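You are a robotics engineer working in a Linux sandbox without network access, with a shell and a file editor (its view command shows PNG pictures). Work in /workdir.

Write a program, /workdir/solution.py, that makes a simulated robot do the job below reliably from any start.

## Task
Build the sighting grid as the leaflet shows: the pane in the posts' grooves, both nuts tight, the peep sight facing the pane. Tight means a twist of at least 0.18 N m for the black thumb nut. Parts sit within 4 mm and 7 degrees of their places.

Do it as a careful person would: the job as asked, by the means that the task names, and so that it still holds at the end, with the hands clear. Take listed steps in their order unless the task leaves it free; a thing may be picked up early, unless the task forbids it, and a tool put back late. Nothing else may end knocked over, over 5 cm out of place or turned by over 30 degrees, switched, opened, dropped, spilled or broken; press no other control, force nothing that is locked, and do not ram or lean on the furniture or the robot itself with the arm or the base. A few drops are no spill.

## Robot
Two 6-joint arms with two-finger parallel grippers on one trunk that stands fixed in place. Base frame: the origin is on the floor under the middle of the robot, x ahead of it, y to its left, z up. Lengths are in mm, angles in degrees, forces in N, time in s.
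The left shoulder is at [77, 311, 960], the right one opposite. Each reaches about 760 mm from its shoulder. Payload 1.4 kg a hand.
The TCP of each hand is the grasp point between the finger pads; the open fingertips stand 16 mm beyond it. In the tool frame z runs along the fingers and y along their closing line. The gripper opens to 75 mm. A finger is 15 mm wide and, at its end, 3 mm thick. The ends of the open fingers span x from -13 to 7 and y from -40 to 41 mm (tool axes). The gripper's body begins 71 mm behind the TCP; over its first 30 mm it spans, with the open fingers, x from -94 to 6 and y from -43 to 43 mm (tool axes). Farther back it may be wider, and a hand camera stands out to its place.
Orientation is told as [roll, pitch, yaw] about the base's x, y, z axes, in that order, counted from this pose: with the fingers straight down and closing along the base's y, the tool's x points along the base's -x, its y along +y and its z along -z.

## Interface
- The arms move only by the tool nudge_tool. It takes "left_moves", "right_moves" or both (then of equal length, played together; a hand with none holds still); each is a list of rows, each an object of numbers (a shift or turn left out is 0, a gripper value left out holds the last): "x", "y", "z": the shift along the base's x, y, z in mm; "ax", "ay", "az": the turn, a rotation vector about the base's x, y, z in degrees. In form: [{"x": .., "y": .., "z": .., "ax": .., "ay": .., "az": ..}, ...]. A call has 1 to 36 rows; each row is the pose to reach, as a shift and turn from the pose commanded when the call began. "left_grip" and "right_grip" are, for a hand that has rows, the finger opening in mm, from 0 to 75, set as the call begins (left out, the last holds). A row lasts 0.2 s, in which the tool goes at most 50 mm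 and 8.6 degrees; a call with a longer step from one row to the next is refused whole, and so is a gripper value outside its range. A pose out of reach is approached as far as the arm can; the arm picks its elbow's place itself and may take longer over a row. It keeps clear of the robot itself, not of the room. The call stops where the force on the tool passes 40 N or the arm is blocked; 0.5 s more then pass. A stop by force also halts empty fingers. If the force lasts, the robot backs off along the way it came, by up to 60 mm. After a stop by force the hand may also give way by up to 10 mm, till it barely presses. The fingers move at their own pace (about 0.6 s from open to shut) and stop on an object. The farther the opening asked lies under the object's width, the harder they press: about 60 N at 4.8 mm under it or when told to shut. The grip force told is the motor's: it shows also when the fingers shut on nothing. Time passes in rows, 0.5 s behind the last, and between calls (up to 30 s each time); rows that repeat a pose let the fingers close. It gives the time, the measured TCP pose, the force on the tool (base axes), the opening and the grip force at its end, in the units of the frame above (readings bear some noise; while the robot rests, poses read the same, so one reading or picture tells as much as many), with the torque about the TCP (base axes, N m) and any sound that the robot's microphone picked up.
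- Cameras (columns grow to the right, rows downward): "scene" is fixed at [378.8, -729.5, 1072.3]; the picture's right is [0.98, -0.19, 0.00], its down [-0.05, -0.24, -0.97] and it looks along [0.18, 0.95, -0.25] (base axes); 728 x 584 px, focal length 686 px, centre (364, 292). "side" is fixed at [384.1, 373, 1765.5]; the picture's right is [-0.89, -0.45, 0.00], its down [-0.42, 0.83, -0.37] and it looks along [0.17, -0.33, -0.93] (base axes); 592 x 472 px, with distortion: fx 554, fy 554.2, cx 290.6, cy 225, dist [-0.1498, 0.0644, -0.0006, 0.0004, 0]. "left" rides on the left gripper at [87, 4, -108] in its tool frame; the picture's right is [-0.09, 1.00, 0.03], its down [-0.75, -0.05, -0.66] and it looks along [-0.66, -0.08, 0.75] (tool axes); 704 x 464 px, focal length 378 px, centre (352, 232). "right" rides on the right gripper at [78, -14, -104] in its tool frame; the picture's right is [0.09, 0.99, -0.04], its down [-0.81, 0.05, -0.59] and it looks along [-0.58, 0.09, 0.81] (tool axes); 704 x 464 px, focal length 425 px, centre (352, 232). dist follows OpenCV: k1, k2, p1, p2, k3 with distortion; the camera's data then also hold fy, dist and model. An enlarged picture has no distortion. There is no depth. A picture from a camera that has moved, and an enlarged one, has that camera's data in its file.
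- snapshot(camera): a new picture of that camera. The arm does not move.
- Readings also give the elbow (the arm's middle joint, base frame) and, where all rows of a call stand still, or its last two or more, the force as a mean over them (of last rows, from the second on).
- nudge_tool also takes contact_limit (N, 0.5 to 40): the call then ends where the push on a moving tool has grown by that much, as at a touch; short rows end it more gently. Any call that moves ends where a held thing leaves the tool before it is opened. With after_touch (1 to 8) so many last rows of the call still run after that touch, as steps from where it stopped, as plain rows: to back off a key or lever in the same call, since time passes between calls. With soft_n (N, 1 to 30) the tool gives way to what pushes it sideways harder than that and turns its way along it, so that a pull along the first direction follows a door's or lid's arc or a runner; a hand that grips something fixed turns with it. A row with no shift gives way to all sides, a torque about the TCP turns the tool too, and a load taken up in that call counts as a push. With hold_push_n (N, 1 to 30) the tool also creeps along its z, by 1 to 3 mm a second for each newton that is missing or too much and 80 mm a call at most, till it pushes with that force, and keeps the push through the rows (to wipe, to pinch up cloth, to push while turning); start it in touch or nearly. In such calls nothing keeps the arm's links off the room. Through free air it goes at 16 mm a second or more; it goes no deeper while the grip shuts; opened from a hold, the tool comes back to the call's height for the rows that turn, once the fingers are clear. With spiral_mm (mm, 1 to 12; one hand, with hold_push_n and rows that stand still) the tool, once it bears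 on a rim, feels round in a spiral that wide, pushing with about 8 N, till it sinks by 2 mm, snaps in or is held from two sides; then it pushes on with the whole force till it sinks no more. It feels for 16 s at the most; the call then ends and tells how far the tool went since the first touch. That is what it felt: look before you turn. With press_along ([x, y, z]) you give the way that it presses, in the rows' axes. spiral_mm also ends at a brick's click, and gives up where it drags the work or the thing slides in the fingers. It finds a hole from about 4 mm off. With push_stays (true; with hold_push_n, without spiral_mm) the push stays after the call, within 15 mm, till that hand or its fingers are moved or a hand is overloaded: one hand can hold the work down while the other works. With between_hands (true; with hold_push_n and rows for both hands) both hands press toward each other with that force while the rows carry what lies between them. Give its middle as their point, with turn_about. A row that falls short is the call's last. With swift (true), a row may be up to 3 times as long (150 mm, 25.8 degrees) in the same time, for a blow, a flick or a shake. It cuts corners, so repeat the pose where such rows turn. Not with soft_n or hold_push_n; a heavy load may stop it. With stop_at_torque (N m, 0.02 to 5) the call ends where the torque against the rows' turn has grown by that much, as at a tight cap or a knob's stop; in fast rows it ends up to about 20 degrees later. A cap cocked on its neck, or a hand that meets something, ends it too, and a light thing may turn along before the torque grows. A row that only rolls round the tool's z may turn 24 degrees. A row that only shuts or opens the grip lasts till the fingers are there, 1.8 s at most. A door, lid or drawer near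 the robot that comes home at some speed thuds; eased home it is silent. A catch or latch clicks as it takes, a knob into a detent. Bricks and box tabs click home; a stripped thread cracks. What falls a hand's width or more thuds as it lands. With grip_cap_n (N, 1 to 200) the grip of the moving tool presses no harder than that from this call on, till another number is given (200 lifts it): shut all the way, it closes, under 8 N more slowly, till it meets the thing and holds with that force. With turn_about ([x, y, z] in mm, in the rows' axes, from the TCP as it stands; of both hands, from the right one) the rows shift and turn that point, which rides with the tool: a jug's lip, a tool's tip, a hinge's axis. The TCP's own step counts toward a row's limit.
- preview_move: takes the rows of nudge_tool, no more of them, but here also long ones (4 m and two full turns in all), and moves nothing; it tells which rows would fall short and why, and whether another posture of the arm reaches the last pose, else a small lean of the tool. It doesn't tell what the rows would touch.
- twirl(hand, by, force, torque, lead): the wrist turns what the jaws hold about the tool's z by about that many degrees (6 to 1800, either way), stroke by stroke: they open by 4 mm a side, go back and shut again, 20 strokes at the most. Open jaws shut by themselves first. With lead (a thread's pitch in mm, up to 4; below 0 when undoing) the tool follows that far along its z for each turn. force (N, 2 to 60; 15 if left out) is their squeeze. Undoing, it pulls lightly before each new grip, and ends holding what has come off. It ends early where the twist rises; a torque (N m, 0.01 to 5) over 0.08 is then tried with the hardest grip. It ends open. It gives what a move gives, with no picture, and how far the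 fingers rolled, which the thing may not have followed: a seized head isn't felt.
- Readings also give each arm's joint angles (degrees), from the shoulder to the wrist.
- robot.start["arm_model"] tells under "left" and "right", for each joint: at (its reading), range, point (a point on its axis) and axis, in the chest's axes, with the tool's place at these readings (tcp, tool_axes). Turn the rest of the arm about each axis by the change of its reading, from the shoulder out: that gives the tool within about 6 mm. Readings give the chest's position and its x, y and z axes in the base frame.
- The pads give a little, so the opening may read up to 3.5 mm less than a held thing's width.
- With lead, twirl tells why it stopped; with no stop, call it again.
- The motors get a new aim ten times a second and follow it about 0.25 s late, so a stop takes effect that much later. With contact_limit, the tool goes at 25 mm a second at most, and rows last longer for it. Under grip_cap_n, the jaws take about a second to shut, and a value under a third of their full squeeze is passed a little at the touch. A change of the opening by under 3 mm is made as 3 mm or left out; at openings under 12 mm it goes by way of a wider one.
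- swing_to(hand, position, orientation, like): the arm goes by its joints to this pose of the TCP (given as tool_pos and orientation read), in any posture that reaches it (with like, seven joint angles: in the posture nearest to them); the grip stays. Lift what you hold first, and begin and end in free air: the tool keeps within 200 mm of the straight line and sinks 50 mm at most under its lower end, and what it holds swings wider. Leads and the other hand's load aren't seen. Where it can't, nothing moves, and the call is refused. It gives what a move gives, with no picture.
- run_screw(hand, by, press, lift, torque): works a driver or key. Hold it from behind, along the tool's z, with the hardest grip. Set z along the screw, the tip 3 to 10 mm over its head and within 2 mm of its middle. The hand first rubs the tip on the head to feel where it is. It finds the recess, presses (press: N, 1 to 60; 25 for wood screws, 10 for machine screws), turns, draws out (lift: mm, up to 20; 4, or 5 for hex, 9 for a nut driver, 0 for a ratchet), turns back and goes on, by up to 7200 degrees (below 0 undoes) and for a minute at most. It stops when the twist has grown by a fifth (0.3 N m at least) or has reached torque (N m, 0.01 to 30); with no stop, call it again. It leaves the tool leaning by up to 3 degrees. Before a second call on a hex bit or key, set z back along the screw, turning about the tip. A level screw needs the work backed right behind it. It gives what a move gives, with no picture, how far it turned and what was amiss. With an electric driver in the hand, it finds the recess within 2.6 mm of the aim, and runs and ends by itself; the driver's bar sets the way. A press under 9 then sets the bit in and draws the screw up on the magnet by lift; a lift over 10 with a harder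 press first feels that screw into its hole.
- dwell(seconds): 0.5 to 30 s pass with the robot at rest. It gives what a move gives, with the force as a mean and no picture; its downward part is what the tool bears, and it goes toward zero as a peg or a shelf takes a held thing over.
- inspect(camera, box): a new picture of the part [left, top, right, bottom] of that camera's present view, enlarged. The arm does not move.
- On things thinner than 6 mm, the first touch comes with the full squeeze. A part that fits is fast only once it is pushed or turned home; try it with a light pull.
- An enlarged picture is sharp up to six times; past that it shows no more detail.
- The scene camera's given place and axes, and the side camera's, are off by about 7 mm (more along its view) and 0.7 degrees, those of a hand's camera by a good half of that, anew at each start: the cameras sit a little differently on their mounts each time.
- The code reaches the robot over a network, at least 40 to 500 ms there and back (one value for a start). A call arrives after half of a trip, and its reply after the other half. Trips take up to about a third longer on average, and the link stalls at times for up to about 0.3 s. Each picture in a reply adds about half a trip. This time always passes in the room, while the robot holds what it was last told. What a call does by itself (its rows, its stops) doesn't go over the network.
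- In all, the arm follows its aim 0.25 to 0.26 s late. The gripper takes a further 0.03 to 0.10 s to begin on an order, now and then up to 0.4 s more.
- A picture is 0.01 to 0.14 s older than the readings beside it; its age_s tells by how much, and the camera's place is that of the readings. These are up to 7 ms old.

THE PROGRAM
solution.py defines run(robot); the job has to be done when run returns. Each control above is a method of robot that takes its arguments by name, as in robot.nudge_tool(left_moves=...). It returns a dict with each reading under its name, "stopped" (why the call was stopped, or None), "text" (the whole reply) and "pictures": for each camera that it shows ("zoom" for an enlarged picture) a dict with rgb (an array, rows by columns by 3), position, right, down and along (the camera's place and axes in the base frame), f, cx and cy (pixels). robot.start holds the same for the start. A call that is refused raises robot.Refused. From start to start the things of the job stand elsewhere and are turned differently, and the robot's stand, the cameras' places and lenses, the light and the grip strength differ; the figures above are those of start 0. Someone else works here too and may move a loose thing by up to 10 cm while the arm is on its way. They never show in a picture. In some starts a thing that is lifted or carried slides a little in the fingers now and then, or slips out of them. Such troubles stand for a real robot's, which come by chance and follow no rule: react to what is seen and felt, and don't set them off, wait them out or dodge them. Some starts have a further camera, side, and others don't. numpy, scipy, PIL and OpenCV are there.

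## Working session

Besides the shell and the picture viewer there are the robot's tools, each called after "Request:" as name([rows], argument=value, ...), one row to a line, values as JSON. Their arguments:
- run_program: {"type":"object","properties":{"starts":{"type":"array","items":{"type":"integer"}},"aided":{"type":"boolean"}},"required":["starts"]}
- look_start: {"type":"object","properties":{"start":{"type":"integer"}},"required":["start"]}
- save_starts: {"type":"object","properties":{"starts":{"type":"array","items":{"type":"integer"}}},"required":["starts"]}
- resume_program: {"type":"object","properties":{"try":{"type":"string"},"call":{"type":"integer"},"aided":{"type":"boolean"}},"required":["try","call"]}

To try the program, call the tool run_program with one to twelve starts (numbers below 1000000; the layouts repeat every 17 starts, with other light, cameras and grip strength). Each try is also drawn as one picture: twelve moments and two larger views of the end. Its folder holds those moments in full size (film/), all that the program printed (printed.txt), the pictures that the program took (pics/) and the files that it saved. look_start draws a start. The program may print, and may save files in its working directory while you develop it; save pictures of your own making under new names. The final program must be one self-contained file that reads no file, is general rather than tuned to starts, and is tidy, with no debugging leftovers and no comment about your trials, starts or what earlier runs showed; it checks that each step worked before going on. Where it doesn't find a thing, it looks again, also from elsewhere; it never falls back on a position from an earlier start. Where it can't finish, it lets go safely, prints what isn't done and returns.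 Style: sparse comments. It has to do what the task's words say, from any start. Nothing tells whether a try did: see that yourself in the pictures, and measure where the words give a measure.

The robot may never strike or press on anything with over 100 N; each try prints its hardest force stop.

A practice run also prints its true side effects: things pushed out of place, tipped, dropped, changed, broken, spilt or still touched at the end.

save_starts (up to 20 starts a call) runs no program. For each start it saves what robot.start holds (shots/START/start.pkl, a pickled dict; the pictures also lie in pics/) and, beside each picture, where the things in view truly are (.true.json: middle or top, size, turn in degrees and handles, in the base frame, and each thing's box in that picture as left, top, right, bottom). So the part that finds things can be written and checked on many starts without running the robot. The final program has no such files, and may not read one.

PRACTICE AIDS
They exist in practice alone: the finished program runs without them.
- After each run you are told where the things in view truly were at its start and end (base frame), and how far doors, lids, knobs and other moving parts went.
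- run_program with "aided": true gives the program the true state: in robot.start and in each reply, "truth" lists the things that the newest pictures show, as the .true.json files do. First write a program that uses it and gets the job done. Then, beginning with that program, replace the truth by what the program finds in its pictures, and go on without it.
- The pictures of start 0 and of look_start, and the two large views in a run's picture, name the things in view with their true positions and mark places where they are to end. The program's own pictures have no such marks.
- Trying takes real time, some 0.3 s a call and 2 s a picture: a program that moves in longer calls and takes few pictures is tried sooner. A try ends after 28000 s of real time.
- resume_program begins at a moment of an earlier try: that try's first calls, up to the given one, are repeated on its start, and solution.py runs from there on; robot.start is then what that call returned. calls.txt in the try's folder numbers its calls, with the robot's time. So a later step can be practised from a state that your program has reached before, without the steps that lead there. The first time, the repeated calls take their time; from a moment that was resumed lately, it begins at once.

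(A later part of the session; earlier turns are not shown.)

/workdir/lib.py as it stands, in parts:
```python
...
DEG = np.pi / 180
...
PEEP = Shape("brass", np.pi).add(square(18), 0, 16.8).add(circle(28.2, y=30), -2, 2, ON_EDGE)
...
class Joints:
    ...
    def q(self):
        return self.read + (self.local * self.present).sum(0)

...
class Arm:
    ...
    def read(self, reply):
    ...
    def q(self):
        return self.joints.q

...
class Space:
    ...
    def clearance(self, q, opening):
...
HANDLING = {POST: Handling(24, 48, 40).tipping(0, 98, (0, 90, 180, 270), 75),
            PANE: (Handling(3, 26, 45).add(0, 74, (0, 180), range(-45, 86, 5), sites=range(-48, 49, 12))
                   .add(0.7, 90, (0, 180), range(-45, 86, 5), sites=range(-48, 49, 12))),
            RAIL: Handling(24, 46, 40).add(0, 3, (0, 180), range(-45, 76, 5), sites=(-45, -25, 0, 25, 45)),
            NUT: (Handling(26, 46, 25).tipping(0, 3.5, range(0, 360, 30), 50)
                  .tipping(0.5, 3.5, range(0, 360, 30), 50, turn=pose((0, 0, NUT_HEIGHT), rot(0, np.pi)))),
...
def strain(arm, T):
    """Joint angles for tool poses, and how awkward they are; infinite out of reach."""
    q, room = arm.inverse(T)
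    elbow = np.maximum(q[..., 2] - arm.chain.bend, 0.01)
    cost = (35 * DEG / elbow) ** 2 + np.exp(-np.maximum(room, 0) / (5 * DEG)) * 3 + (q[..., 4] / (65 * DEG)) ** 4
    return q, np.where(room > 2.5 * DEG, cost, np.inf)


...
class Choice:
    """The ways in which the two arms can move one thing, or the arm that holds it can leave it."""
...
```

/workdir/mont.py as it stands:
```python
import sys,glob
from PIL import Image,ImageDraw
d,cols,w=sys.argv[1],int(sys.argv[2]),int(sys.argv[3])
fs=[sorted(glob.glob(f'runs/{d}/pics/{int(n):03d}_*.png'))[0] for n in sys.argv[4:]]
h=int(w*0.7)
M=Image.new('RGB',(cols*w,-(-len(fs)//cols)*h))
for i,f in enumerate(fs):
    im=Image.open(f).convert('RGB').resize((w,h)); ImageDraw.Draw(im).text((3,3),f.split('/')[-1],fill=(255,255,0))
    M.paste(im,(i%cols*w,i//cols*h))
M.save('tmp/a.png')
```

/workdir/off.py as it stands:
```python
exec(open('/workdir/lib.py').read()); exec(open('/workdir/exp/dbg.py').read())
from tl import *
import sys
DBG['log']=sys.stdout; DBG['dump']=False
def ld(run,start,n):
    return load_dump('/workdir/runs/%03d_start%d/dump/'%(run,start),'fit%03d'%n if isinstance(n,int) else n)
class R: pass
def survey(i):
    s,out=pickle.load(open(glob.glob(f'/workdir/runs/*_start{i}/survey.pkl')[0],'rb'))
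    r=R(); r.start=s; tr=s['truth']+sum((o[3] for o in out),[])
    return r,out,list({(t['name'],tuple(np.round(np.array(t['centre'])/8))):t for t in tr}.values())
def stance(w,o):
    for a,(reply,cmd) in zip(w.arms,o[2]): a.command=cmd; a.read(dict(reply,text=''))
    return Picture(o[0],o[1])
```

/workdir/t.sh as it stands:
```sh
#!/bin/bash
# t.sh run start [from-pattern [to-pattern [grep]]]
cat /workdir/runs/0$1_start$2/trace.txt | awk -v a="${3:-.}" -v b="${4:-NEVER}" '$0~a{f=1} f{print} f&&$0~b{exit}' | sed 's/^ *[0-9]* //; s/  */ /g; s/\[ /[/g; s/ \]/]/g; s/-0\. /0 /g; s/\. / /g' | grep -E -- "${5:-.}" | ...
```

Request:
run_program(starts=[2023,2040,17,68,102,170000,170051], aided=true)

```text
start 2023: the program ran to its end; ended at 1336 s after 733 calls; force stops 0; side effects: none; picture: runs/052_start2023/film.png
truly, at the start (base frame, mm): grid frame base middle [639.0, 56.0, 755.0], turned -96.0 degrees; grooved post middle [706.0, -121.0, 826.0], turned -169.0 degrees; grooved post middle [644.0, -119.0, 826.0], turned -94.0 degrees; grid pane middle [671.0, 230.0, 802.0], turned 169.0 degrees; top rail middle [470.0, 10.0, 751.0], turned -90.0 degrees; sight stem middle [590.0, 362.0, 770.0], turned -43.0 degrees; peep sight middle [464.0, 234.0, 765.0], turned 82.0 degrees; black thumb nut middle [519.0, -119.0, 752.0], turned -179.0 degrees; black thumb nut middle [438.0, -181.0, 752.0], turned 132.0 degrees; thick thumb middle [515.0, 445.0, 772.0], turned -78.0 degrees; prism arm middle [476.0, -288.0, 758.0], turned -49.0 degrees; wooden palm middle [640.0, 457.0, 791.0], turned -147.0 degrees; wrist stand middle [621.0, 568.0, 775.0], turned -48.0 degrees; lucida board middle [614.0, -509.0, 772.0], turned -62.0 degrees
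truly, at the end (base frame, mm): grid frame base middle [476.0, 15.0, 755.0], turned -94.0 degrees; grooved post middle [519.0, -62.0, 827.0], turned 84.0 degrees; grooved post middle [529.0, 85.0, 827.0], turned -97.0 degrees; grid pane middle [524.0, 12.0, 820.0], turned 86.0 degrees; top rail middle [524.0, 12.0, 883.0], turned -93.0 degrees; sight stem middle [424.0, 19.0, 776.0], turned -94.0 degrees; peep sight middle [424.0, 19.0, 813.0], turned 86.0 degrees; black thumb nut middle [519.0, -62.0, 899.0], turned 141.0 degrees; black thumb nut middle [529.0, 85.0, 899.0], turned 156.0 degrees; thick thumb middle [515.0, 445.0, 772.0], turned -78.0 degrees; prism arm middle [476.0, -288.0, 758.0], turned -49.0 degrees; wooden palm middle [640.0, 457.0, 791.0], turned -147.0 degrees; lucida board middle [614.0, -509.0, 772.0], turned -62.0 degrees
The sighting grid is built and both nuts are tight. rss 344

start 2040: the program ran to its end; ended at 1508 s after 759 calls; force stops 0; side effects: none; picture: runs/052_start2040/film.png
truly, at the start (base frame, mm): grid frame base middle [639.0, 56.0, 753.0], turned -96.0 degrees; grooved post middle [706.0, -121.0, 824.0], turned -169.0 degrees; grooved post middle [644.0, -119.0, 824.0], turned -94.0 degrees; grid pane middle [671.0, 229.0, 800.0], turned 169.0 degrees; top rail middle [470.0, 10.0, 749.0], turned -90.0 degrees; sight stem middle [590.0, 362.0, 768.0], turned -43.0 degrees; peep sight middle [464.0, 234.0, 764.0], turned 82.0 degrees; black thumb nut middle [519.0, -119.0, 750.0], turned -179.0 degrees; black thumb nut middle [438.0, -181.0, 750.0], turned 132.0 degrees; prism arm middle [476.0, -288.0, 756.0], turned -49.0 degrees; thick thumb middle [515.0, 445.0, 770.0],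 turned -78.0 degrees; lucida board middle [613.0, -509.0, 770.0], turned -62.0 degrees; wooden palm middle [640.0, 457.0, 789.0], turned -147.0 degrees
truly, at the end (base frame, mm): grid frame base middle [477.0, 16.0, 753.0], turned -94.0 degrees; grooved post middle [520.0, -61.0, 825.0], turned 83.0 degrees; grooved post middle [530.0, 87.0, 825.0], turned -96.0 degrees; grid pane middle [525.0, 13.0, 818.0], turned 87.0 degrees; top rail middle [524.0, 13.0, 881.0], turned -93.0 degrees; sight stem middle [425.0, 19.0, 774.0], turned -93.0 degrees; peep sight middle [425.0, 20.0, 812.0], turned 87.0 degrees; black thumb nut middle [520.0, -61.0, 897.0], turned 148.0 degrees; black thumb nut middle [530.0, 87.0, 897.0], turned 154.0 degrees; thick thumb middle [515.0, 445.0, 770.0], turned -78.0 degrees; prism arm middle [476.0, -288.0, 756.0], turned -49.0 degrees; wooden palm middle [640.0, 457.0, 789.0], turned -147.0 degrees; lucida board middle [613.0, -509.0, 770.0], turned -62.0 degrees
The sighting grid is built and both nuts are tight. rss 350

start 17: the program ran to its end; ended at 1533 s after 774 calls; force stops 0; side effects: none; picture: runs/052_start17/film.png
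truly, at the start (base frame, mm): grid frame base middle [639.0, 56.0, 750.0], turned -96.0 degrees; grooved post middle [706.0, -121.0, 822.0], turned -169.0 degrees; grooved post middle [644.0, -119.0, 822.0], turned -94.0 degrees; grid pane middle [671.0, 230.0, 797.0], turned 169.0 degrees; top rail middle [470.0, 10.0, 747.0], turned -90.0 degrees; sight stem middle [590.0, 362.0, 766.0], turned -43.0 degrees; peep sight middle [464.0, 234.0, 761.0], turned 82.0 degrees; black thumb nut middle [519.0, -119.0, 747.0], turned -179.0 degrees; black thumb nut middle [438.0, -181.0, 747.0], turned 132.0 degrees; prism arm middle [476.0, -288.0, 754.0], turned -49.0 degrees; thick thumb middle [515.0, 445.0, 767.0], turned -78.0 degrees; post holder middle [644.0, -119.0, 750.0], turned 89.0 degrees; wooden palm middle [640.0, 457.0, 787.0], turned -147.0 degrees; wrist stand middle [621.0, 568.0, 770.0], turned -48.0 degrees
truly, at the end (base frame, mm): grid frame base middle [475.0, 17.0, 750.0], turned -93.0 degrees; grooved post middle [520.0, -59.0, 823.0], turned 85.0 degrees; grooved post middle [527.0, 88.0, 823.0], turned -95.0 degrees; grid pane middle [523.0, 15.0, 815.0], turned 88.0 degrees; top rail middle [523.0, 14.0, 879.0], turned -93.0 degrees; sight stem middle [423.0, 19.0, 772.0], turned -93.0 degrees; peep sight middle [423.0, 19.0, 809.0], turned 88.0 degrees; black thumb nut middle [520.0, -59.0, 894.0], turned 146.0 degrees; black thumb nut middle [527.0, 88.0, 894.0], turned 176.0 degrees; thick thumb middle [515.0, 445.0, 767.0], turned -78.0 degrees; prism arm middle [476.0, -288.0, 754.0], turned -49.0 degrees; wooden palm middle [640.0, 457.0, 787.0], turned -147.0 degrees; lucida board middle [614.0, -509.0, 767.0], turned -62.0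 degrees
The sighting grid is built and both nuts are tight. rss 345

start 68: the program ran to its end; ended at 1361 s after 698 calls; force stops 0; side effects: none; picture: runs/052_start68/film.png
truly, at the start (base frame, mm): grid frame base middle [639.0, 56.0, 758.0], turned -96.0 degrees; grooved post middle [706.0, -121.0, 829.0], turned -169.0 degrees; grooved post middle [644.0, -119.0, 829.0], turned -94.0 degrees; grid pane middle [671.0, 230.0, 805.0], turned 169.0 degrees; top rail middle [470.0, 10.0, 754.0], turned -90.0 degrees; sight stem middle [590.0, 362.0, 773.0], turned -43.0 degrees; peep sight middle [464.0, 234.0, 768.0], turned 82.0 degrees; black thumb nut middle [519.0, -119.0, 755.0], turned -179.0 degrees; black thumb nut middle [438.0, -181.0, 755.0], turned 132.0 degrees; thick thumb middle [515.0, 445.0, 775.0], turned -78.0 degrees; prism arm middle [476.0, -288.0, 761.0], turned -49.0 degrees; post holder middle [644.0, -119.0, 757.0], turned 89.0 degrees; wooden palm middle [640.0, 457.0, 794.0], turned -147.0 degrees; wrist stand middle [621.0, 568.0, 778.0], turned -48.0 degrees
truly, at the end (base frame, mm): grid frame base middle [479.0, 14.0, 758.0], turned -96.0 degrees; grooved post middle [519.0, -65.0, 830.0], turned 81.0 degrees; grooved post middle [535.0, 82.0, 830.0], turned -97.0 degrees; grid pane middle [528.0, 9.0, 823.0], turned 84.0 degrees; top rail middle [527.0, 8.0, 886.0], turned -96.0 degrees; sight stem middle [428.0, 20.0, 779.0], turned -96.0 degrees; peep sight middle [427.0, 20.0, 816.0], turned 85.0 degrees; black thumb nut middle [519.0, -65.0, 902.0], turned 137.0 degrees; black thumb nut middle [535.0, 82.0, 902.0], turned 133.0 degrees; thick thumb middle [515.0, 445.0, 775.0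], turned -78.0 degrees; prism arm middle [476.0, -288.0, 761.0], turned -49.0 degrees; wooden palm middle [640.0, 457.0, 794.0], turned -147.0 degrees; lucida board middle [614.0, -509.0, 775.0], turned -62.0 degrees
The sighting grid is built and both nuts are tight. rss 349

start 102: the program ran to its end; ended at 1595 s after 721 calls; force stops 0; side effects: none; picture: runs/052_start102/film.png
truly, at the start (base frame, mm): grid frame base middle [639.0, 56.0, 757.0], turned -96.0 degrees; grooved post middle [706.0, -121.0, 828.0], turned -169.0 degrees; grooved post middle [644.0, -119.0, 828.0], turned -94.0 degrees; grid pane middle [671.0, 229.0, 804.0], turned 169.0 degrees; top rail middle [470.0, 10.0, 753.0], turned -90.0 degrees; sight stem middle [590.0, 362.0, 772.0], turned -43.0 degrees; peep sight middle [464.0, 234.0, 767.0], turned 82.0 degrees; black thumb nut middle [519.0, -119.0, 754.0], turned -179.0 degrees; black thumb nut middle [438.0, -181.0, 754.0], turned 132.0 degrees; thick thumb middle [515.0, 445.0, 774.0], turned -78.0 degrees; prism arm middle [476.0, -288.0, 760.0], turned -49.0 degrees; lucida board middle [613.0, -509.0, 774.0], turned -62.0 degrees; wooden palm middle [640.0, 457.0, 793.0], turned -147.0 degrees; wrist stand middle [621.0, 568.0, 777.0], turned -48.0 degrees
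truly, at the end (base frame, mm): grid frame base middle [467.0, 46.0, 757.0], turned -89.0 degrees; grooved post middle [517.0, -27.0, 829.0], turned 88.0 degrees; grooved post middle [513.0, 121.0, 829.0], turned -91.0 degrees; grid pane middle [515.0, 47.0, 822.0], turned 92.0 degrees; top rail middle [515.0, 47.0, 885.0], turned -88.0 degrees; sight stem middle [415.0, 45.0, 778.0], turned -88.0 degrees; peep sight middle [416.0, 45.0, 815.0], turned 92.0 degrees; black thumb nut middle [517.0, -27.0, 901.0], turned 164.0 degrees; black thumb nut middle [513.0, 121.0, 901.0], turned 167.0 degrees; thick thumb middle [515.0, 445.0, 774.0], turned -78.0 degrees; prism arm middle [476.0, -288.0, 760.0], turned -49.0 degrees; wooden palm middle [640.0, 457.0, 793.0], turned -147.0 degrees; lucida board middle [613.0, -509.0, 774.0], turned -62.0 degrees
The sighting grid is built and both nuts are tight. rss 347

start 170000: the program ran to its end; ended at 1404 s after 767 calls; force stops 0; side effects: none; picture: runs/052_start170000/film.png
truly, at the start (base frame, mm): grid frame base middle [639.0, 56.0, 755.0], turned -96.0 degrees; grooved post middle [706.0, -121.0, 827.0], turned -169.0 degrees; grooved post middle [644.0, -119.0, 827.0], turned -94.0 degrees; grid pane middle [671.0, 230.0, 802.0], turned 169.0 degrees; top rail middle [470.0, 10.0, 752.0], turned -90.0 degrees; sight stem middle [590.0, 362.0, 771.0], turned -43.0 degrees; peep sight middle [464.0, 234.0, 766.0], turned 82.0 degrees; black thumb nut middle [519.0, -119.0, 752.0], turned -179.0 degrees; black thumb nut middle [438.0, -181.0, 752.0], turned 132.0 degrees; thick thumb middle [515.0, 445.0, 772.0], turned -78.0 degrees; prism arm middle [476.0, -288.0, 759.0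], turned -49.0 degrees; post holder middle [644.0, -119.0, 755.0], turned 89.0 degrees; wooden palm middle [640.0, 457.0, 792.0], turned -147.0 degrees; wrist stand middle [621.0, 568.0, 775.0], turned -48.0 degrees
truly, at the end (base frame, mm): grid frame base middle [476.0, 16.0, 755.0], turned -96.0 degrees; grooved post middle [516.0, -63.0, 828.0], turned 81.0 degrees; grooved post middle [532.0, 84.0, 828.0], turned -98.0 degrees; grid pane middle [524.0, 10.0, 820.0], turned 84.0 degrees; top rail middle [523.0, 10.0, 884.0], turned -96.0 degrees; sight stem middle [425.0, 22.0, 777.0], turned -95.0 degrees; peep sight middle [425.0, 22.0, 814.0], turned 86.0 degrees; black thumb nut middle [516.0, -63.0, 899.0], turned 146.0 degrees; black thumb nut middle [532.0, 84.0, 899.0], turned 152.0 degrees; thick thumb middle [515.0, 445.0, 772.0], turned -78.0 degrees; prism arm middle [476.0, -288.0, 759.0], turned -49.0 degrees; wooden palm middle [640.0, 457.0, 792.0], turned -147.0 degrees; lucida board middle [614.0, -509.0, 772.0], turned -62.0 degrees
The sighting grid is built and both nuts are tight. rss 345

start 170051: the program ran to its end; ended at 1948 s after 941 calls; force stops 0; side effects: none; picture: runs/052_start170051/film.png
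truly, at the start (base frame, mm): grid frame base middle [639.0, 56.0, 754.0], turned -96.0 degrees; grooved post middle [706.0, -121.0, 826.0], turned -169.0 degrees; grooved post middle [644.0, -119.0, 826.0], turned -94.0 degrees; grid pane middle [671.0, 229.0, 801.0], turned 169.0 degrees; top rail middle [470.0, 10.0, 751.0], turned -90.0 degrees; sight stem middle [590.0, 362.0, 770.0], turned -43.0 degrees; peep sight middle [464.0, 234.0, 765.0], turned 82.0 degrees; black thumb nut middle [519.0, -119.0, 751.0], turned -179.0 degrees; black thumb nut middle [438.0, -181.0, 751.0], turned 132.0 degrees; thick thumb middle [515.0, 445.0, 771.0], turned -78.0 degrees; prism arm middle [476.0, -288.0, 758.0], turned -49.0 degrees; lucida board middle [613.0, -509.0, 771.0], turned -62.0 degrees; wooden palm middle [640.0, 457.0, 791.0], turned -147.0 degrees; wrist stand middle [621.0, 568.0, 774.0], turned -48.0 degrees
truly, at the end (base frame, mm): grid frame base middle [477.0, 21.0, 754.0], turned -88.0 degrees; grooved post middle [527.0, -51.0, 827.0], turned 89.0 degrees; grooved post middle [522.0, 97.0, 827.0], turned -91.0 degrees; grid pane middle [525.0, 23.0, 819.0], turned 92.0 degrees; top rail middle [525.0, 23.0, 883.0], turned -88.0 degrees; sight stem middle [425.0, 20.0, 776.0], turned -88.0 degrees; peep sight middle [523.0, 277.0, 751.0], turned 115.0 degrees; black thumb nut middle [527.0, -51.0, 898.0], turned 167.0 degrees; black thumb nut middle [522.0, 97.0, 898.0], turned 143.0 degrees; thick thumb middle [515.0, 445.0, 771.0], turned -78.0 degrees; prism arm middle [476.0, -288.0, 758.0], turned -49.0 degrees; wooden palm middle [640.0, 457.0, 791.0], turned -147.0 degrees; lucida board middle [613.0, -509.0, 771.0], turned -62.0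 degrees
Setback: the right arm was stopped in row 5 (right hand): the held thing left the tool; the commanded pose is now the measured one.
Setback: the left arm was stopped in row 6 (left hand): the held thing left the tool; the commanded pose is now the measured one.
Setback: the part that goes on the stem is not found within reach.
Setback: the part that goes on the stem is not found within reach.
Setback: the part that goes on the stem is not found within reach.
Setback: the part that goes on the stem is not found within reach.
Setback: the part that goes on the stem is not found within reach.
Setback: the part that goes on the stem is not found within reach.
Not done: putting the peep sight on the stem, and the steps after that. rss 341
```

```bash
cd /workdir; cp -r src bak/src052; ./t.sh 52 170051 "===== peep" NEVER "STEP|=====|SETBACK|SURVEY|in hand|opening|confirm peep" | head -12; ./t.sh 52 170051 "===== peep" "SURVEY" "guess" | sort -k9 -n -r | awk '{print $NF, $0}' | sort -n -r | head -5; grep peep runs/052_start170051/truth.txt; ./t.sh 52 102 . NEVER "=====|TOWED" | head -6
```

```text
===== peep sight on the stem left 1.0 tilt 29 clock 1295.0
opening 17.7 25.3
in hand [-1.88 -0.16 1.42 -0.06 -1.48 -0.44] 17.7
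SETBACK the left arm was stopped in row 6 (left hand): the held thing left the tool; the commanded pose is now the measured one
SURVEY ['peep sight'] base 5/0 0 2 3 1 1 2 1 2 0 1
SURVEY [] base 5/0 0 2 3 2 2 2 2 2 0 1 3
STEP 15 clock 1463.0
SETBACK the part that goes on the stem is not found within reach
confirm peep sight 0.55
SURVEY [] base 5/0 0 2 3 2 2 2 2 2 0 1 3
STEP 16 clock 1548.7
SETBACK the part that goes on the stem is not found within reach
0.34 guess peep sight [527 280 747.] 96 118 0.34
0.34 guess peep sight [527 280 747.] 96 117 0.34
0.33 guess peep sight [527 280 747.] 96 121 0.33
0.29 guess peep sight [504 268 752.] 80 -154 0.29
0.27 guess peep sight [518 448 761.] 0 119 0.27
2  peep sight [464.0, 234.0, 765.0] 82.0 0
336  peep sight [461.0, 234.0, 779.0] 82.0 0
337  peep sight [523.0, 277.0, 751.0] 115.0 105
===== rail on the table right 1.3 tilt 29 clock 59.4
===== tow base left [2.15 -47.26 21.68] [-164.87 -43.7 0.] [643.19 58.66 739.94] -95 [478.28 20.55 739.94] -88
TOWED [495.71 17.32 739.77] -98
===== tow base left [-72.07 52.83 21.68] [-35.13 36.5 0.] [495.71 17.32 739.77] -98 [474.36 42.75 739.77] -86
TOWED [470.47 47.06 740.12] -88
===== post in socket 1 right 0.8 tilt 65 clock 206.3
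```

```bash
cd /workdir && cat > tmp/q6.py <<'P'
exec(open('tmp/p5.py').read())
w,J=ld(52,170051,'step15'); p=J.parts[-1]; c=Choice(w,p); print(p.T, c.taking.min(1))
how=HANDLING[PEEP]
def desc(T): return '(az %d tilt %d lean %d)'%(np.arctan2(T[1,1],T[0,1])/DEG-90,np.arctan2(-T[2,0],-T[2,2])/DEG+.5,np.arcsin(T[2,1])/DEG)
for k,a in enumerate(w.arms):
  for g,wd,t in zip(c.grasps,how.widths,c.taking[k]):
    T=p.T@g; q,s=strain(a,T)
    if np.isfinite(s) and T[2,2]<.1 and abs(T[2,1])<.3: print(a.side,desc(T),desc(g),wd,'%.1f'%s,c.spaces[k].clearance(q[None],44).round(1),t.round(1))
P
python3 tmp/q6.py | cut -c1-150; n=$(ls runs/052_start170051/pics | grep scene.png | tail -1 | cut -d_ -f1); python3 mont.py 052_start170051 3 500 $(ls runs/052_start170051/pics | grep png | awk -F_ -v n=$n '$1>=n {print $1+0}' | head -6)
```

```text
[[ -0.44   0.22   0.87 507.87]
 [  0.9    0.11   0.43 269.66]
 [ -0.     0.97  -0.25 750.46]
 [  0.     0.     0.     1.  ]] [inf inf]
left (az 26 tilt 1 lean 0) (az -90 tilt 105 lean 0) 28.0 1.1 [-1.5] inf
left (az 26 tilt 16 lean 0) (az -90 tilt 120 lean 0) 28.0 0.3 [-2.1] inf
left (az 26 tilt 31 lean 0) (az -90 tilt 135 lean 0) 28.0 0.2 [-1.9] inf
```

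View /workdir/tmp/a.png

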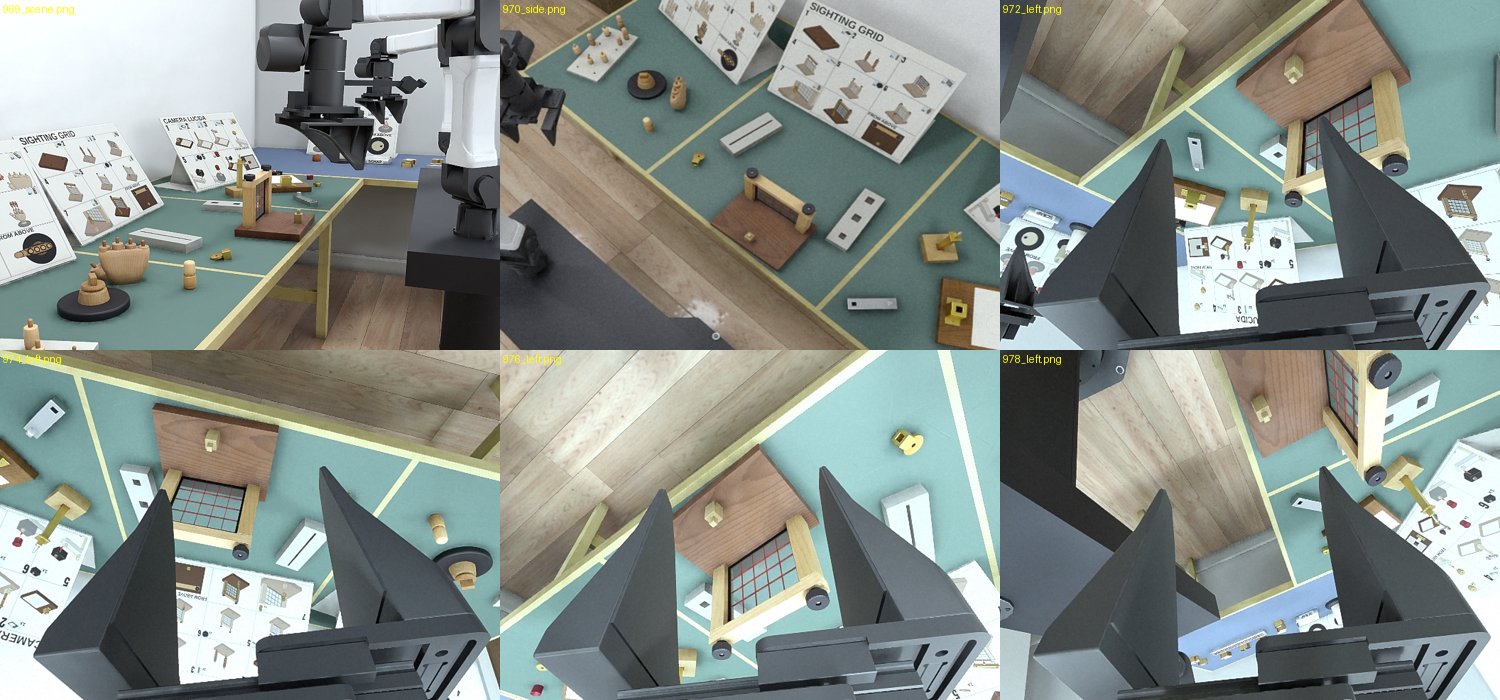

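```bash
cd /workdir && ls && cat build.sh && wc -l src/*.py && cat src/25_parts.py && cat tmp/q6.py
```

```text
__pycache__
bak
build.sh
ed.py
exp
lib.py
mont.py
off.py
pics
runs
shots
solution.py
src
start0
t.sh
tl.py
tmp
v.sh
#!/bin/bash
# no arguments: the clean final file (trace lines stripped); with arguments: debug build
cd /workdir
python3 - "$@" <<'P'
import sys,glob,re
parts=[open(f).read().strip('\n') for f in sorted(glob.glob('src/*.py'))]
open('lib.py','w').write('\n\n\n'.join(parts)+'\n')
parts+=[open(f).read().strip('\n') for f in sys.argv[1:]]
text='\n\n\n'.join(parts)+'\n'
if len(sys.argv)==1:
    text=re.sub(r'^ *trace\(.*\n','',text,flags=re.M)
    assert 'trace' not in text and 'U6' not in text
open('solution.py','w').write(text)
P
python3 -m py_compile solution.py
   118 src/10_geom.py
    60 src/15_kin.py
   120 src/20_shapes.py
    71 src/25_parts.py
   171 src/30_vision.py
   194 src/40_belief.py
   237 src/50_arm.py
   175 src/60_world.py
   228 src/65_search.py
   153 src/70_plan.py
    88 src/75_seats.py
    85 src/78_choice.py
   275 src/80_work.py
   101 src/85_screw.py
   179 src/87_tow.py
   256 src/90_job.py
  2511 total
BASE_TOP = 22.0
POST_X, POST_Y, STEM_Y = 74.0, 48.0, -52.0
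TENON, POST_TOP, THREAD_TOP, STUD_TOP = 16.0, 126.0, 147.5, 155.0
PANE_HEIGHT, RAIL_HEIGHT, NUT_HEIGHT = 108.0, 15.0, 16.0
STEM_TOP, PIN_TOP = 42.0, 53.0
FRAME = np.array([[-88, 36, 0], [88, 60, 165]])
ON_EDGE = pose(R=rot(0, np.pi / 2))
IN_PANE = pose((0, 0, PANE_HEIGHT / 2)) @ ON_EDGE
GROOVED = np.array([[12, -12], [12, -2.2], [6.2, -2.2], [6.2, 2.2], [12, 2.2], [12, 12], [-12, 12], [-12, -12]])

BASE = (Shape("wood").add(square(200, 150), 0, BASE_TOP)
        .hole(square(17.2, x=POST_X, y=POST_Y), BASE_TOP)
        .hole(square(17.2, x=-POST_X, y=POST_Y), BASE_TOP)
        .hole(square(12.9, y=STEM_Y), BASE_TOP))
POST = (Shape("wood").add(GROOVED, TENON, POST_TOP)
        .add(square(16), 0.6, TENON, plain=True)
        .add(circle(5.8), POST_TOP, STUD_TOP - 0.5, plain=True))
PANE = (Shape("black", np.pi)
        .draw(square(134, PANE_HEIGHT), -1.5, 1.5, IN_PANE, plain=True, dark=True)
        .draw(square(116.6, 94.8)[::-1], -1.5, 1.5, IN_PANE, plain=True, dark=True)
        .fill(square(8.7, PANE_HEIGHT, x=62.65), -1.5, 1.5, IN_PANE).fill(square(134, 6.6, y=50.7), -1.5, 1.5, IN_PANE)
        .fill(square(8.7, PANE_HEIGHT, x=-62.65), -1.5, 1.5, IN_PANE).fill(square(134, 6.6, y=-50.7), -1.5, 1.5, IN_PANE)
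        .fill(square(104, 82), -0.5, 0.5, IN_PANE))
RAIL = (Shape("wood", np.pi).add(square(176, 24), 0, RAIL_HEIGHT)
        .hole(circle(7.6, POST_X), RAIL_HEIGHT).hole(circle(7.6, -POST_X), RAIL_HEIGHT))
NUT = (Shape("black", 0).add(circle(25.7), 5.8, NUT_HEIGHT - 0.8).add(circle(15.8), 0, 5.8, plain=True)
       .hole(circle(6.8), NUT_HEIGHT))
STEM = (Shape("wood", np.pi / 2).add(square(17.7), TENON + 0.4, STEM_TOP - 0.4)
        .add(square(11.8), 0.6, TENON + 0.4, plain=True)
        .add(square(8), STEM_TOP - 0.4, PIN_TOP - 0.5, plain=True))
PEEP = Shape("brass", np.pi).add(square(18), 0, 16.8).add(circle(28.2, y=30), -2, 2, ON_EDGE)
HOLDER = Shape("white", np.pi).add(square(56, 176), 0, 21)
STAND = Shape("white", np.pi).add(square(60, 156), 0, 24)
TRUNK = (Shape("black").add(square(245, 880, x=42.5), 795, 880).add(square(110, 100, x=-5), 880, 1700)
         .add(square(110, 100, 65, 300), 880, 1000).add(square(110, 100, 65, -300), 880, 1000))

for spot in ((POST_X, POST_Y), (-POST_X, POST_Y), (0, STEM_Y)):
    BASE.mark((*spot, BASE_TOP), UP, (16, 0, 0))
for level in range(40, 125, 12):
    POST.mark((12, 0, level), (1, 0, 0), (0, 7, 0))

HOLDER.berths = [(POST, pose((0, y, 5))) for y in (-62, 0, 62)]
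STAND.berths = [(PANE, upright(0, 0, 4, np.pi / 2))]

BASE.resting(np.pi)
HOLDER.resting(np.pi)
STAND.resting(np.pi)
POST.resting(2 * np.pi, about_y=90)
RAIL.resting(np.pi)
NUT.resting(0).resting(0, 180).resting(2 * np.pi, 90).resting(2 * np.pi, 41)
STEM.resting(np.pi / 2).resting(2 * np.pi, 90)
PEEP.resting(np.pi).resting(2 * np.pi, 97).resting(2 * np.pi, about_y=80.5)

FINGER_BACK = np.array([[7, 2.3, 15], [7, 4.5, 4], [7, 6.1, -8], [7, 12.7, -25], [7, 21.6, -46], [7, 24.7, -60]])
FINGER_SLOPE = np.array([[7, 0, 16], [-4.6, 0, 16], [-10.3, 0, 10], [-18.7, 0, 0], [-26.9, 0, -13], [-43.8, 0, -38]])


def finger_shape(side):
    """A finger, with its pad in the plane y = 0."""
    shape, mirror = Shape("black"), np.array([1.0, side, 1.0])
    x, y, _ = np.eye(3)
    for line, faces in ((FINGER_BACK * mirror, (x, x)), (FINGER_SLOPE * mirror, (y, -y))):
        for a, b in zip(line, line[1:]):
            shape.line(a, b, *faces, False)
    root = [[7, 0, -62], [-66, 0, -62], [-66, 12, -62]]
    shape.solids.append(Solid(np.vstack([FINGER_BACK, FINGER_SLOPE, root]) * mirror))
    return shape


FINGERS = {side: finger_shape(side) for side in (1, -1)}
PALM = Shape("black").add(square(106, 90, x=-44), -90, -59)
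exec(open('tmp/p5.py').read())
w,J=ld(52,170051,'step15'); p=J.parts[-1]; c=Choice(w,p); print(p.T, c.taking.min(1))
how=HANDLING[PEEP]
def desc(T): return '(az %d tilt %d lean %d)'%(np.arctan2(T[1,1],T[0,1])/DEG-90,np.arctan2(-T[2,0],-T[2,2])/DEG+.5,np.arcsin(T[2,1])/DEG)
for k,a in enumerate(w.arms):
  for g,wd,t in zip(c.grasps,how.widths,c.taking[k]):
    T=p.T@g; q,s=strain(a,T)
    if np.isfinite(s) and T[2,2]<.1 and abs(T[2,1])<.3: print(a.side,desc(T),desc(g),wd,'%.1f'%s,c.spaces[k].clearance(q[None],44).round(1),t.round(1))
```

```bash
cd /workdir && cat src/70_plan.py && cat tmp/p5.py && cat off.py
```

```text
class Space:
    """The room that one arm has among the things, the clutter and the rest of the robot."""

    def __init__(self, world, arm, without=(), alone=False, planned=()):
        self.arm, self.floor, self.clutter = arm, world.table.place[2], world.clutter
        boxes = [(np.eye(4), *box) for box in TRUNK.boxes]
        self.trunk = Boxes(boxes)
        boxes += [(thing.T, *box) for thing in world.things if thing is not arm.load and thing not in without
                  for box in thing.shape.boxes]
        self.boxes = Boxes(boxes + list(planned))
        other = arm.other
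        self.others = None if alone else np.c_[other.body(other.q, other.opening)]
        self.load = None
        if arm.load and arm.load not in without:
            self.load = apply(arm.load.local, arm.load.shape.sketch)

    def gap(self, points):
        return batchwise(self.nearest, points)

    def nearest(self, points):
        gap = np.minimum(self.boxes.distance(points), points[:, 2] - self.floor)
        if self.clutter:
            gap = np.minimum(gap, self.clutter.distance(points))
        if self.others is not None:
            gap = np.minimum(gap, (cdist(points, self.others[:, :3]) - self.others[:, 3]).min(1) - 12)
        return gap

    def clearance(self, q, opening):
        arm = self.arm
        centres, radii = arm.body(q, opening)
        gaps = [(self.gap(centres[:, 4:]) - radii[4:]).min(1), norm(centres[:, :9] - centres[:, -1:]).min(1) - 60]
        # The robot keeps off its trunk by its own readings, which differ from the true angles.
        hand = arm.hand(opening)
        as_read = apply(arm.chain.forward(q + arm.joints.to_reading(q.mean(0)) - q.mean(0)), hand[:, :3])
        gaps.append((self.trunk.distance(as_read) - hand[:, 3]).min(1) - 10)
        if self.load is not None:
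            points = apply(arm.forward(q), self.load)
            gaps += [self.gap(points).min(1), norm(centres[:, :7, None] - points[:, None]).min((1, 2)) - 55]
        return np.min(gaps, 0)

    def route(self, goal, rng):
        """A path of joint angles from where the arm is, or None."""
        arm, ends = self.arm, np.array([self.arm.q, goal])
        at_ends = self.clearance(ends, arm.opening)
        scale = np.array([450, 450, 380, 270, 220, 110])

        def free(a, b, margin):
            q = np.linspace(a, b, 2 + int(norm((b - a) * scale) / 14))
            needed = np.minimum((at_ends - 1.5 + 0.12 * norm((q[:, None] - ends) * scale)).min(1), margin)
            return all((self.clearance(q[k::3], arm.opening) >= needed[k::3]).all() for k in range(min(3, len(q))))

        for margin in (24, 14, 8, 5) if at_ends[1] > -4 else ():
            if free(*ends, margin):
                return ends[1:]
            trees = [[[end]] for end in ends]
            for attempt in range(160):
                tree, other = trees[attempt % 2], trees[1 - attempt % 2]
                path, daring = tree[rng.integers(len(tree))], min(attempt / 30, 1) * rng.random() * 2
                blend = path[-1] + (other[0][0] - path[-1]) * rng.random() ** 2 * 0.5 * daring
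                step = rng.normal(size=6) * daring * spread(10 + attempt / 3, 6 + attempt / 10)
                T = arm.forward(blend)
                step[:3] += unit(UP - rng.choice((0, 2)) * T[:3, 2]) * rng.uniform(20, 180) / len(path)
                q = np.clip(arm.inverse(moved(T, step))[0], arm.chain.low + 0.06, arm.chain.high - 0.06)
                q[2] = max(q[2], arm.chain.bend + 20 * DEG)
                if not free(path[-1], q, margin):
                    continue
                tree.append(path + [q])
                for rest in sorted(other, key=lambda p: norm(np.diff(p + [q], axis=0) * scale).sum())[:5]:
                    if free(q, rest[-1], margin):
                        whole = tree[-1] + rest[::-1]
                        return np.array(whole[::-1] if attempt % 2 else whole)[1:]
        return None


class Boxes:
    def __init__(self, boxes):
        frames = inv(np.array([T @ pose((low + high) / 2) for T, low, high in boxes]))
        self.turn, self.shift = np.float32(frames[:, :3, :3].transpose(2, 1, 0).reshape(3, -1)), np.float32(frames[:, :3, 3].T)
        self.half = np.float32([(high - low) / 2 for _, low, high in boxes]).T

    def distance(self, points):
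        local = (np.float32(points).reshape(-1, 3) @ self.turn).reshape(-1, *self.half.shape) + self.shift
        beyond = np.maximum(np.abs(local) - self.half, 0)
        return np.sqrt((beyond * beyond).sum(1).min(1)).reshape(points.shape[:-1])


PINCH = np.array([-2.0, 0.0, 8.0])


def grasp(x, z, azimuth, tilt, reach=np.inf):
    """The tool's pose in a thing's frame when the fingertips go down to z, and at most reach past its middle."""
    R = rot(1, -tilt) @ FINGERS_DOWN
    tip = (FINGER_SLOPE[:4] - PINCH) @ R.T
    back = np.sign(tilt) * max((np.sign(tilt) * tip[:, 0]).max() - reach, 0)
    return upright(x, 0, z - tip[:, 2].min(), azimuth) @ pose((-back, 0, 0), R) @ pose(-PINCH)


class Handling:
    """The ways to hold a kind of part, each with a cost."""

    def __init__(self, width, opening, force):
        self.width, self.opening, self.force = width, opening, force
        self.grasps, self.widths, self.costs = np.zeros((0, 4, 4)), np.zeros(0), np.zeros(0)

    def add(self, cost, z, azimuths, tilts, reach=np.inf, sites=(0,), width=None, turn=np.eye(4)):
        ways = list(itertools.product(sites, np.array(azimuths) * DEG, np.array(tilts) * DEG))
        self.grasps = np.vstack([self.grasps, [turn @ grasp(x, z, azimuth, tilt, reach) for x, azimuth, tilt in ways]])
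        self.widths = np.r_[self.widths, np.full(len(ways), width or self.width)]
        self.costs = np.r_[self.costs, [cost + (x / 60) ** 2 + 0.2 * (tilt - 0.6) ** 2 for x, _, tilt in ways]]
        return self

    def tipping(self, cost, z, azimuths, steepest, width=None, turn=np.eye(4)):
        """Grasps for a part that may lie on its side. The shallow ones serve to stand it up."""
        tilts = np.r_[30:90:7.5, 90:136:15]
        self.add(cost, z, azimuths, range(-45, steepest + 1, 5), width=width, turn=turn)
        return self.add(cost + 1.5, z, azimuths, np.r_[tilts, -tilts], (width or self.width) / 2 - 3, width=width, turn=turn)


HANDLING = {POST: Handling(24, 48, 40).tipping(0, 98, (0, 90, 180, 270), 75),
            PANE: (Handling(3, 26, 45).add(0, 74, (0, 180), range(-45, 86, 5), sites=range(-48, 49, 12))
                   .add(0.7, 90, (0, 180), range(-45, 86, 5), sites=range(-48, 49, 12))),
            RAIL: Handling(24, 46, 40).add(0, 3, (0, 180), range(-45, 76, 5), sites=(-45, -25, 0, 25, 45)),
            NUT: (Handling(26, 46, 25).tipping(0, 3.5, range(0, 360, 30), 50)
                  .tipping(0.5, 3.5, range(0, 360, 30), 50, turn=pose((0, 0, NUT_HEIGHT), rot(0, np.pi)))),
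            STEM: Handling(18, 42, 25).tipping(0, 22, (0, 90, 180, 270), 75),
            PEEP: Handling(18, 44, 25).tipping(0, 3.5, (0, 180), 50).tipping(1, 19, (90, 270), 75, width=28)}


def backed_off(T, distance):
    return shifted(T, unit(0.5 * UP - T[..., :3, 2]) * distance)


def strain(arm, T):
    """Joint angles for tool poses, and how awkward they are; infinite out of reach."""
    q, room = arm.inverse(T)
    elbow = np.maximum(q[..., 2] - arm.chain.bend, 0.01)
    cost = (35 * DEG / elbow) ** 2 + np.exp(-np.maximum(room, 0) / (5 * DEG)) * 3 + (q[..., 4] / (65 * DEG)) ** 4
    return q, np.where(room > 2.5 * DEG, cost, np.inf)


def rate(space, shape, T, grasps, lift):
    """The cost of each grasp for taking or leaving a part at T, lifting it straight by lift."""
    how, tool = HANDLING[shape], T @ grasps
    q, cost = strain(space.arm, np.stack([tool, shifted(tool, lift * UP), backed_off(tool, 25), backed_off(tool, 50)], 1))
    cost = np.where((tool[:, 2, 2] < 0.1) & (np.abs(tool[:, 2, 1]) < 0.3), cost @ [0.45, 0.45, 0.05, 0.05], np.inf)
    good = np.isfinite(cost)
    if good.any():
        gap = np.minimum(space.clearance(q[good][:, :2].reshape(-1, 6), how.width).reshape(-1, 2).min(1),
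                         space.clearance(q[good][:, [0, 2, 3]].reshape(-1, 6), how.opening).reshape(-1, 3).min(1))
        hand = space.arm.hand(how.opening)
        own = np.min([solid.outside(apply(grasps[good], hand[:, :3])) for solid in shape.solids], 0) - hand[:, 3]
        cost[good] += np.where(np.minimum(gap, own.min(1)) > 1, 2 * np.exp(-np.maximum(gap, 0) / 3), np.inf)
    return cost
from off import *
DBG['draw']=False; DBG['log']=open('/dev/null','w')
def job_of(i,fresh=False):
    f='tmp/w/%d_'%i
    if fresh or not os.path.exists(f+'job'):
        r,out,tr=survey(i); J=Job(r); w=J.world; w.robot=None; DBG['truth']=tr
        for a in w.arms: a.robot=None; w.fit([a.view],*a.fingers.values())
        def tour(v):
            pics=[]
            for o in out: p=stance(w,o); p.stances=w.stances; pics.append(p)
            return pics
        J.tour=tour; J.survey(); del J.tour; print(i,len(w.things),truth_check(w))
        DBG['dir']=f; DBG['robot']=None
        with open(f+'job','wb') as h: Dump(h).dump((w,J))
    return load_dump(f,'job')[1]
def sim(J):
    w=J.world; out=[]; J.tows=collections.Counter(); J.homes=getattr(J,"homes",{})
    def carry(m):
        Q=m.above(-m.seat.depth); T=Q@m.grip
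        out.append('%s%s %.1f%s%d%s'%(m.thing.name[:4],'' if m.seat.hosts and 'wrong' not in m.seat.name and 'place' not in m.seat.name else '>',m.cost,m.arm.side[0],np.arctan2(-T[2,0],-T[2,2])/DEG+.5,'L' if m.lean[1,1]<1 else ''))
        m.arm.load=None; w.put(m.thing,Q,np.zeros(6),m.seat.holder); m.thing.seat=m.seat if m.seat.hosts else None
    def run(s): out.append('S%s%d/%d'%(s.arm.side[0],np.arccos(-s.grasps[0][2,2])/DEG+.5,len(s.grasps)*5))
    def tow(s): 
        out.append('%s%s%s%d'%(type(s).__name__,s.arm.side[0],s.poses[-1][:2,3].round(),yaw_of(s.poses[-1])/DEG)); w.put(s.thing,s.poses[-1],np.zeros(6))
        if type(s) is Raking:
            m,tr=s.means; out.append(str([int(yaw_of(x)/DEG) for x in tr[::6]])); T=m.above(0)@m.grip; out.append('(%.1f rail %s %d hand %s tilt %d)'%(m.cost,m.above(0)[:2,3].round(),yaw_of(m.above(0))/DEG,T[:2,3].round(),np.arctan2(-T[2,0],-T[2,2])/DEG))
            m.thing.attach(m.arm.tool); m.thing.local=inv(m.grip); m.arm.load=m.thing
    J.carry=carry; Screwing.run=run; Towing.run=Raking.run=tow
    try:
        while J.pending() and len(out)<20: J.advance(J.pending())
    except Setback as e: out.append('***'+str(e))
    return ' '.join(out)
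exec(open('/workdir/lib.py').read()); exec(open('/workdir/exp/dbg.py').read())
from tl import *
import sys
DBG['log']=sys.stdout; DBG['dump']=False
def ld(run,start,n):
    return load_dump('/workdir/runs/%03d_start%d/dump/'%(run,start),'fit%03d'%n if isinstance(n,int) else n)
class R: pass
def survey(i):
    s,out=pickle.load(open(glob.glob(f'/workdir/runs/*_start{i}/survey.pkl')[0],'rb'))
    r=R(); r.start=s; tr=s['truth']+sum((o[3] for o in out),[])
    return r,out,list({(t['name'],tuple(np.round(np.array(t['centre'])/8))):t for t in tr}.values())
def stance(w,o):
    for a,(reply,cmd) in zip(w.arms,o[2]): a.command=cmd; a.read(dict(reply,text=''))
    return Picture(o[0],o[1])
```

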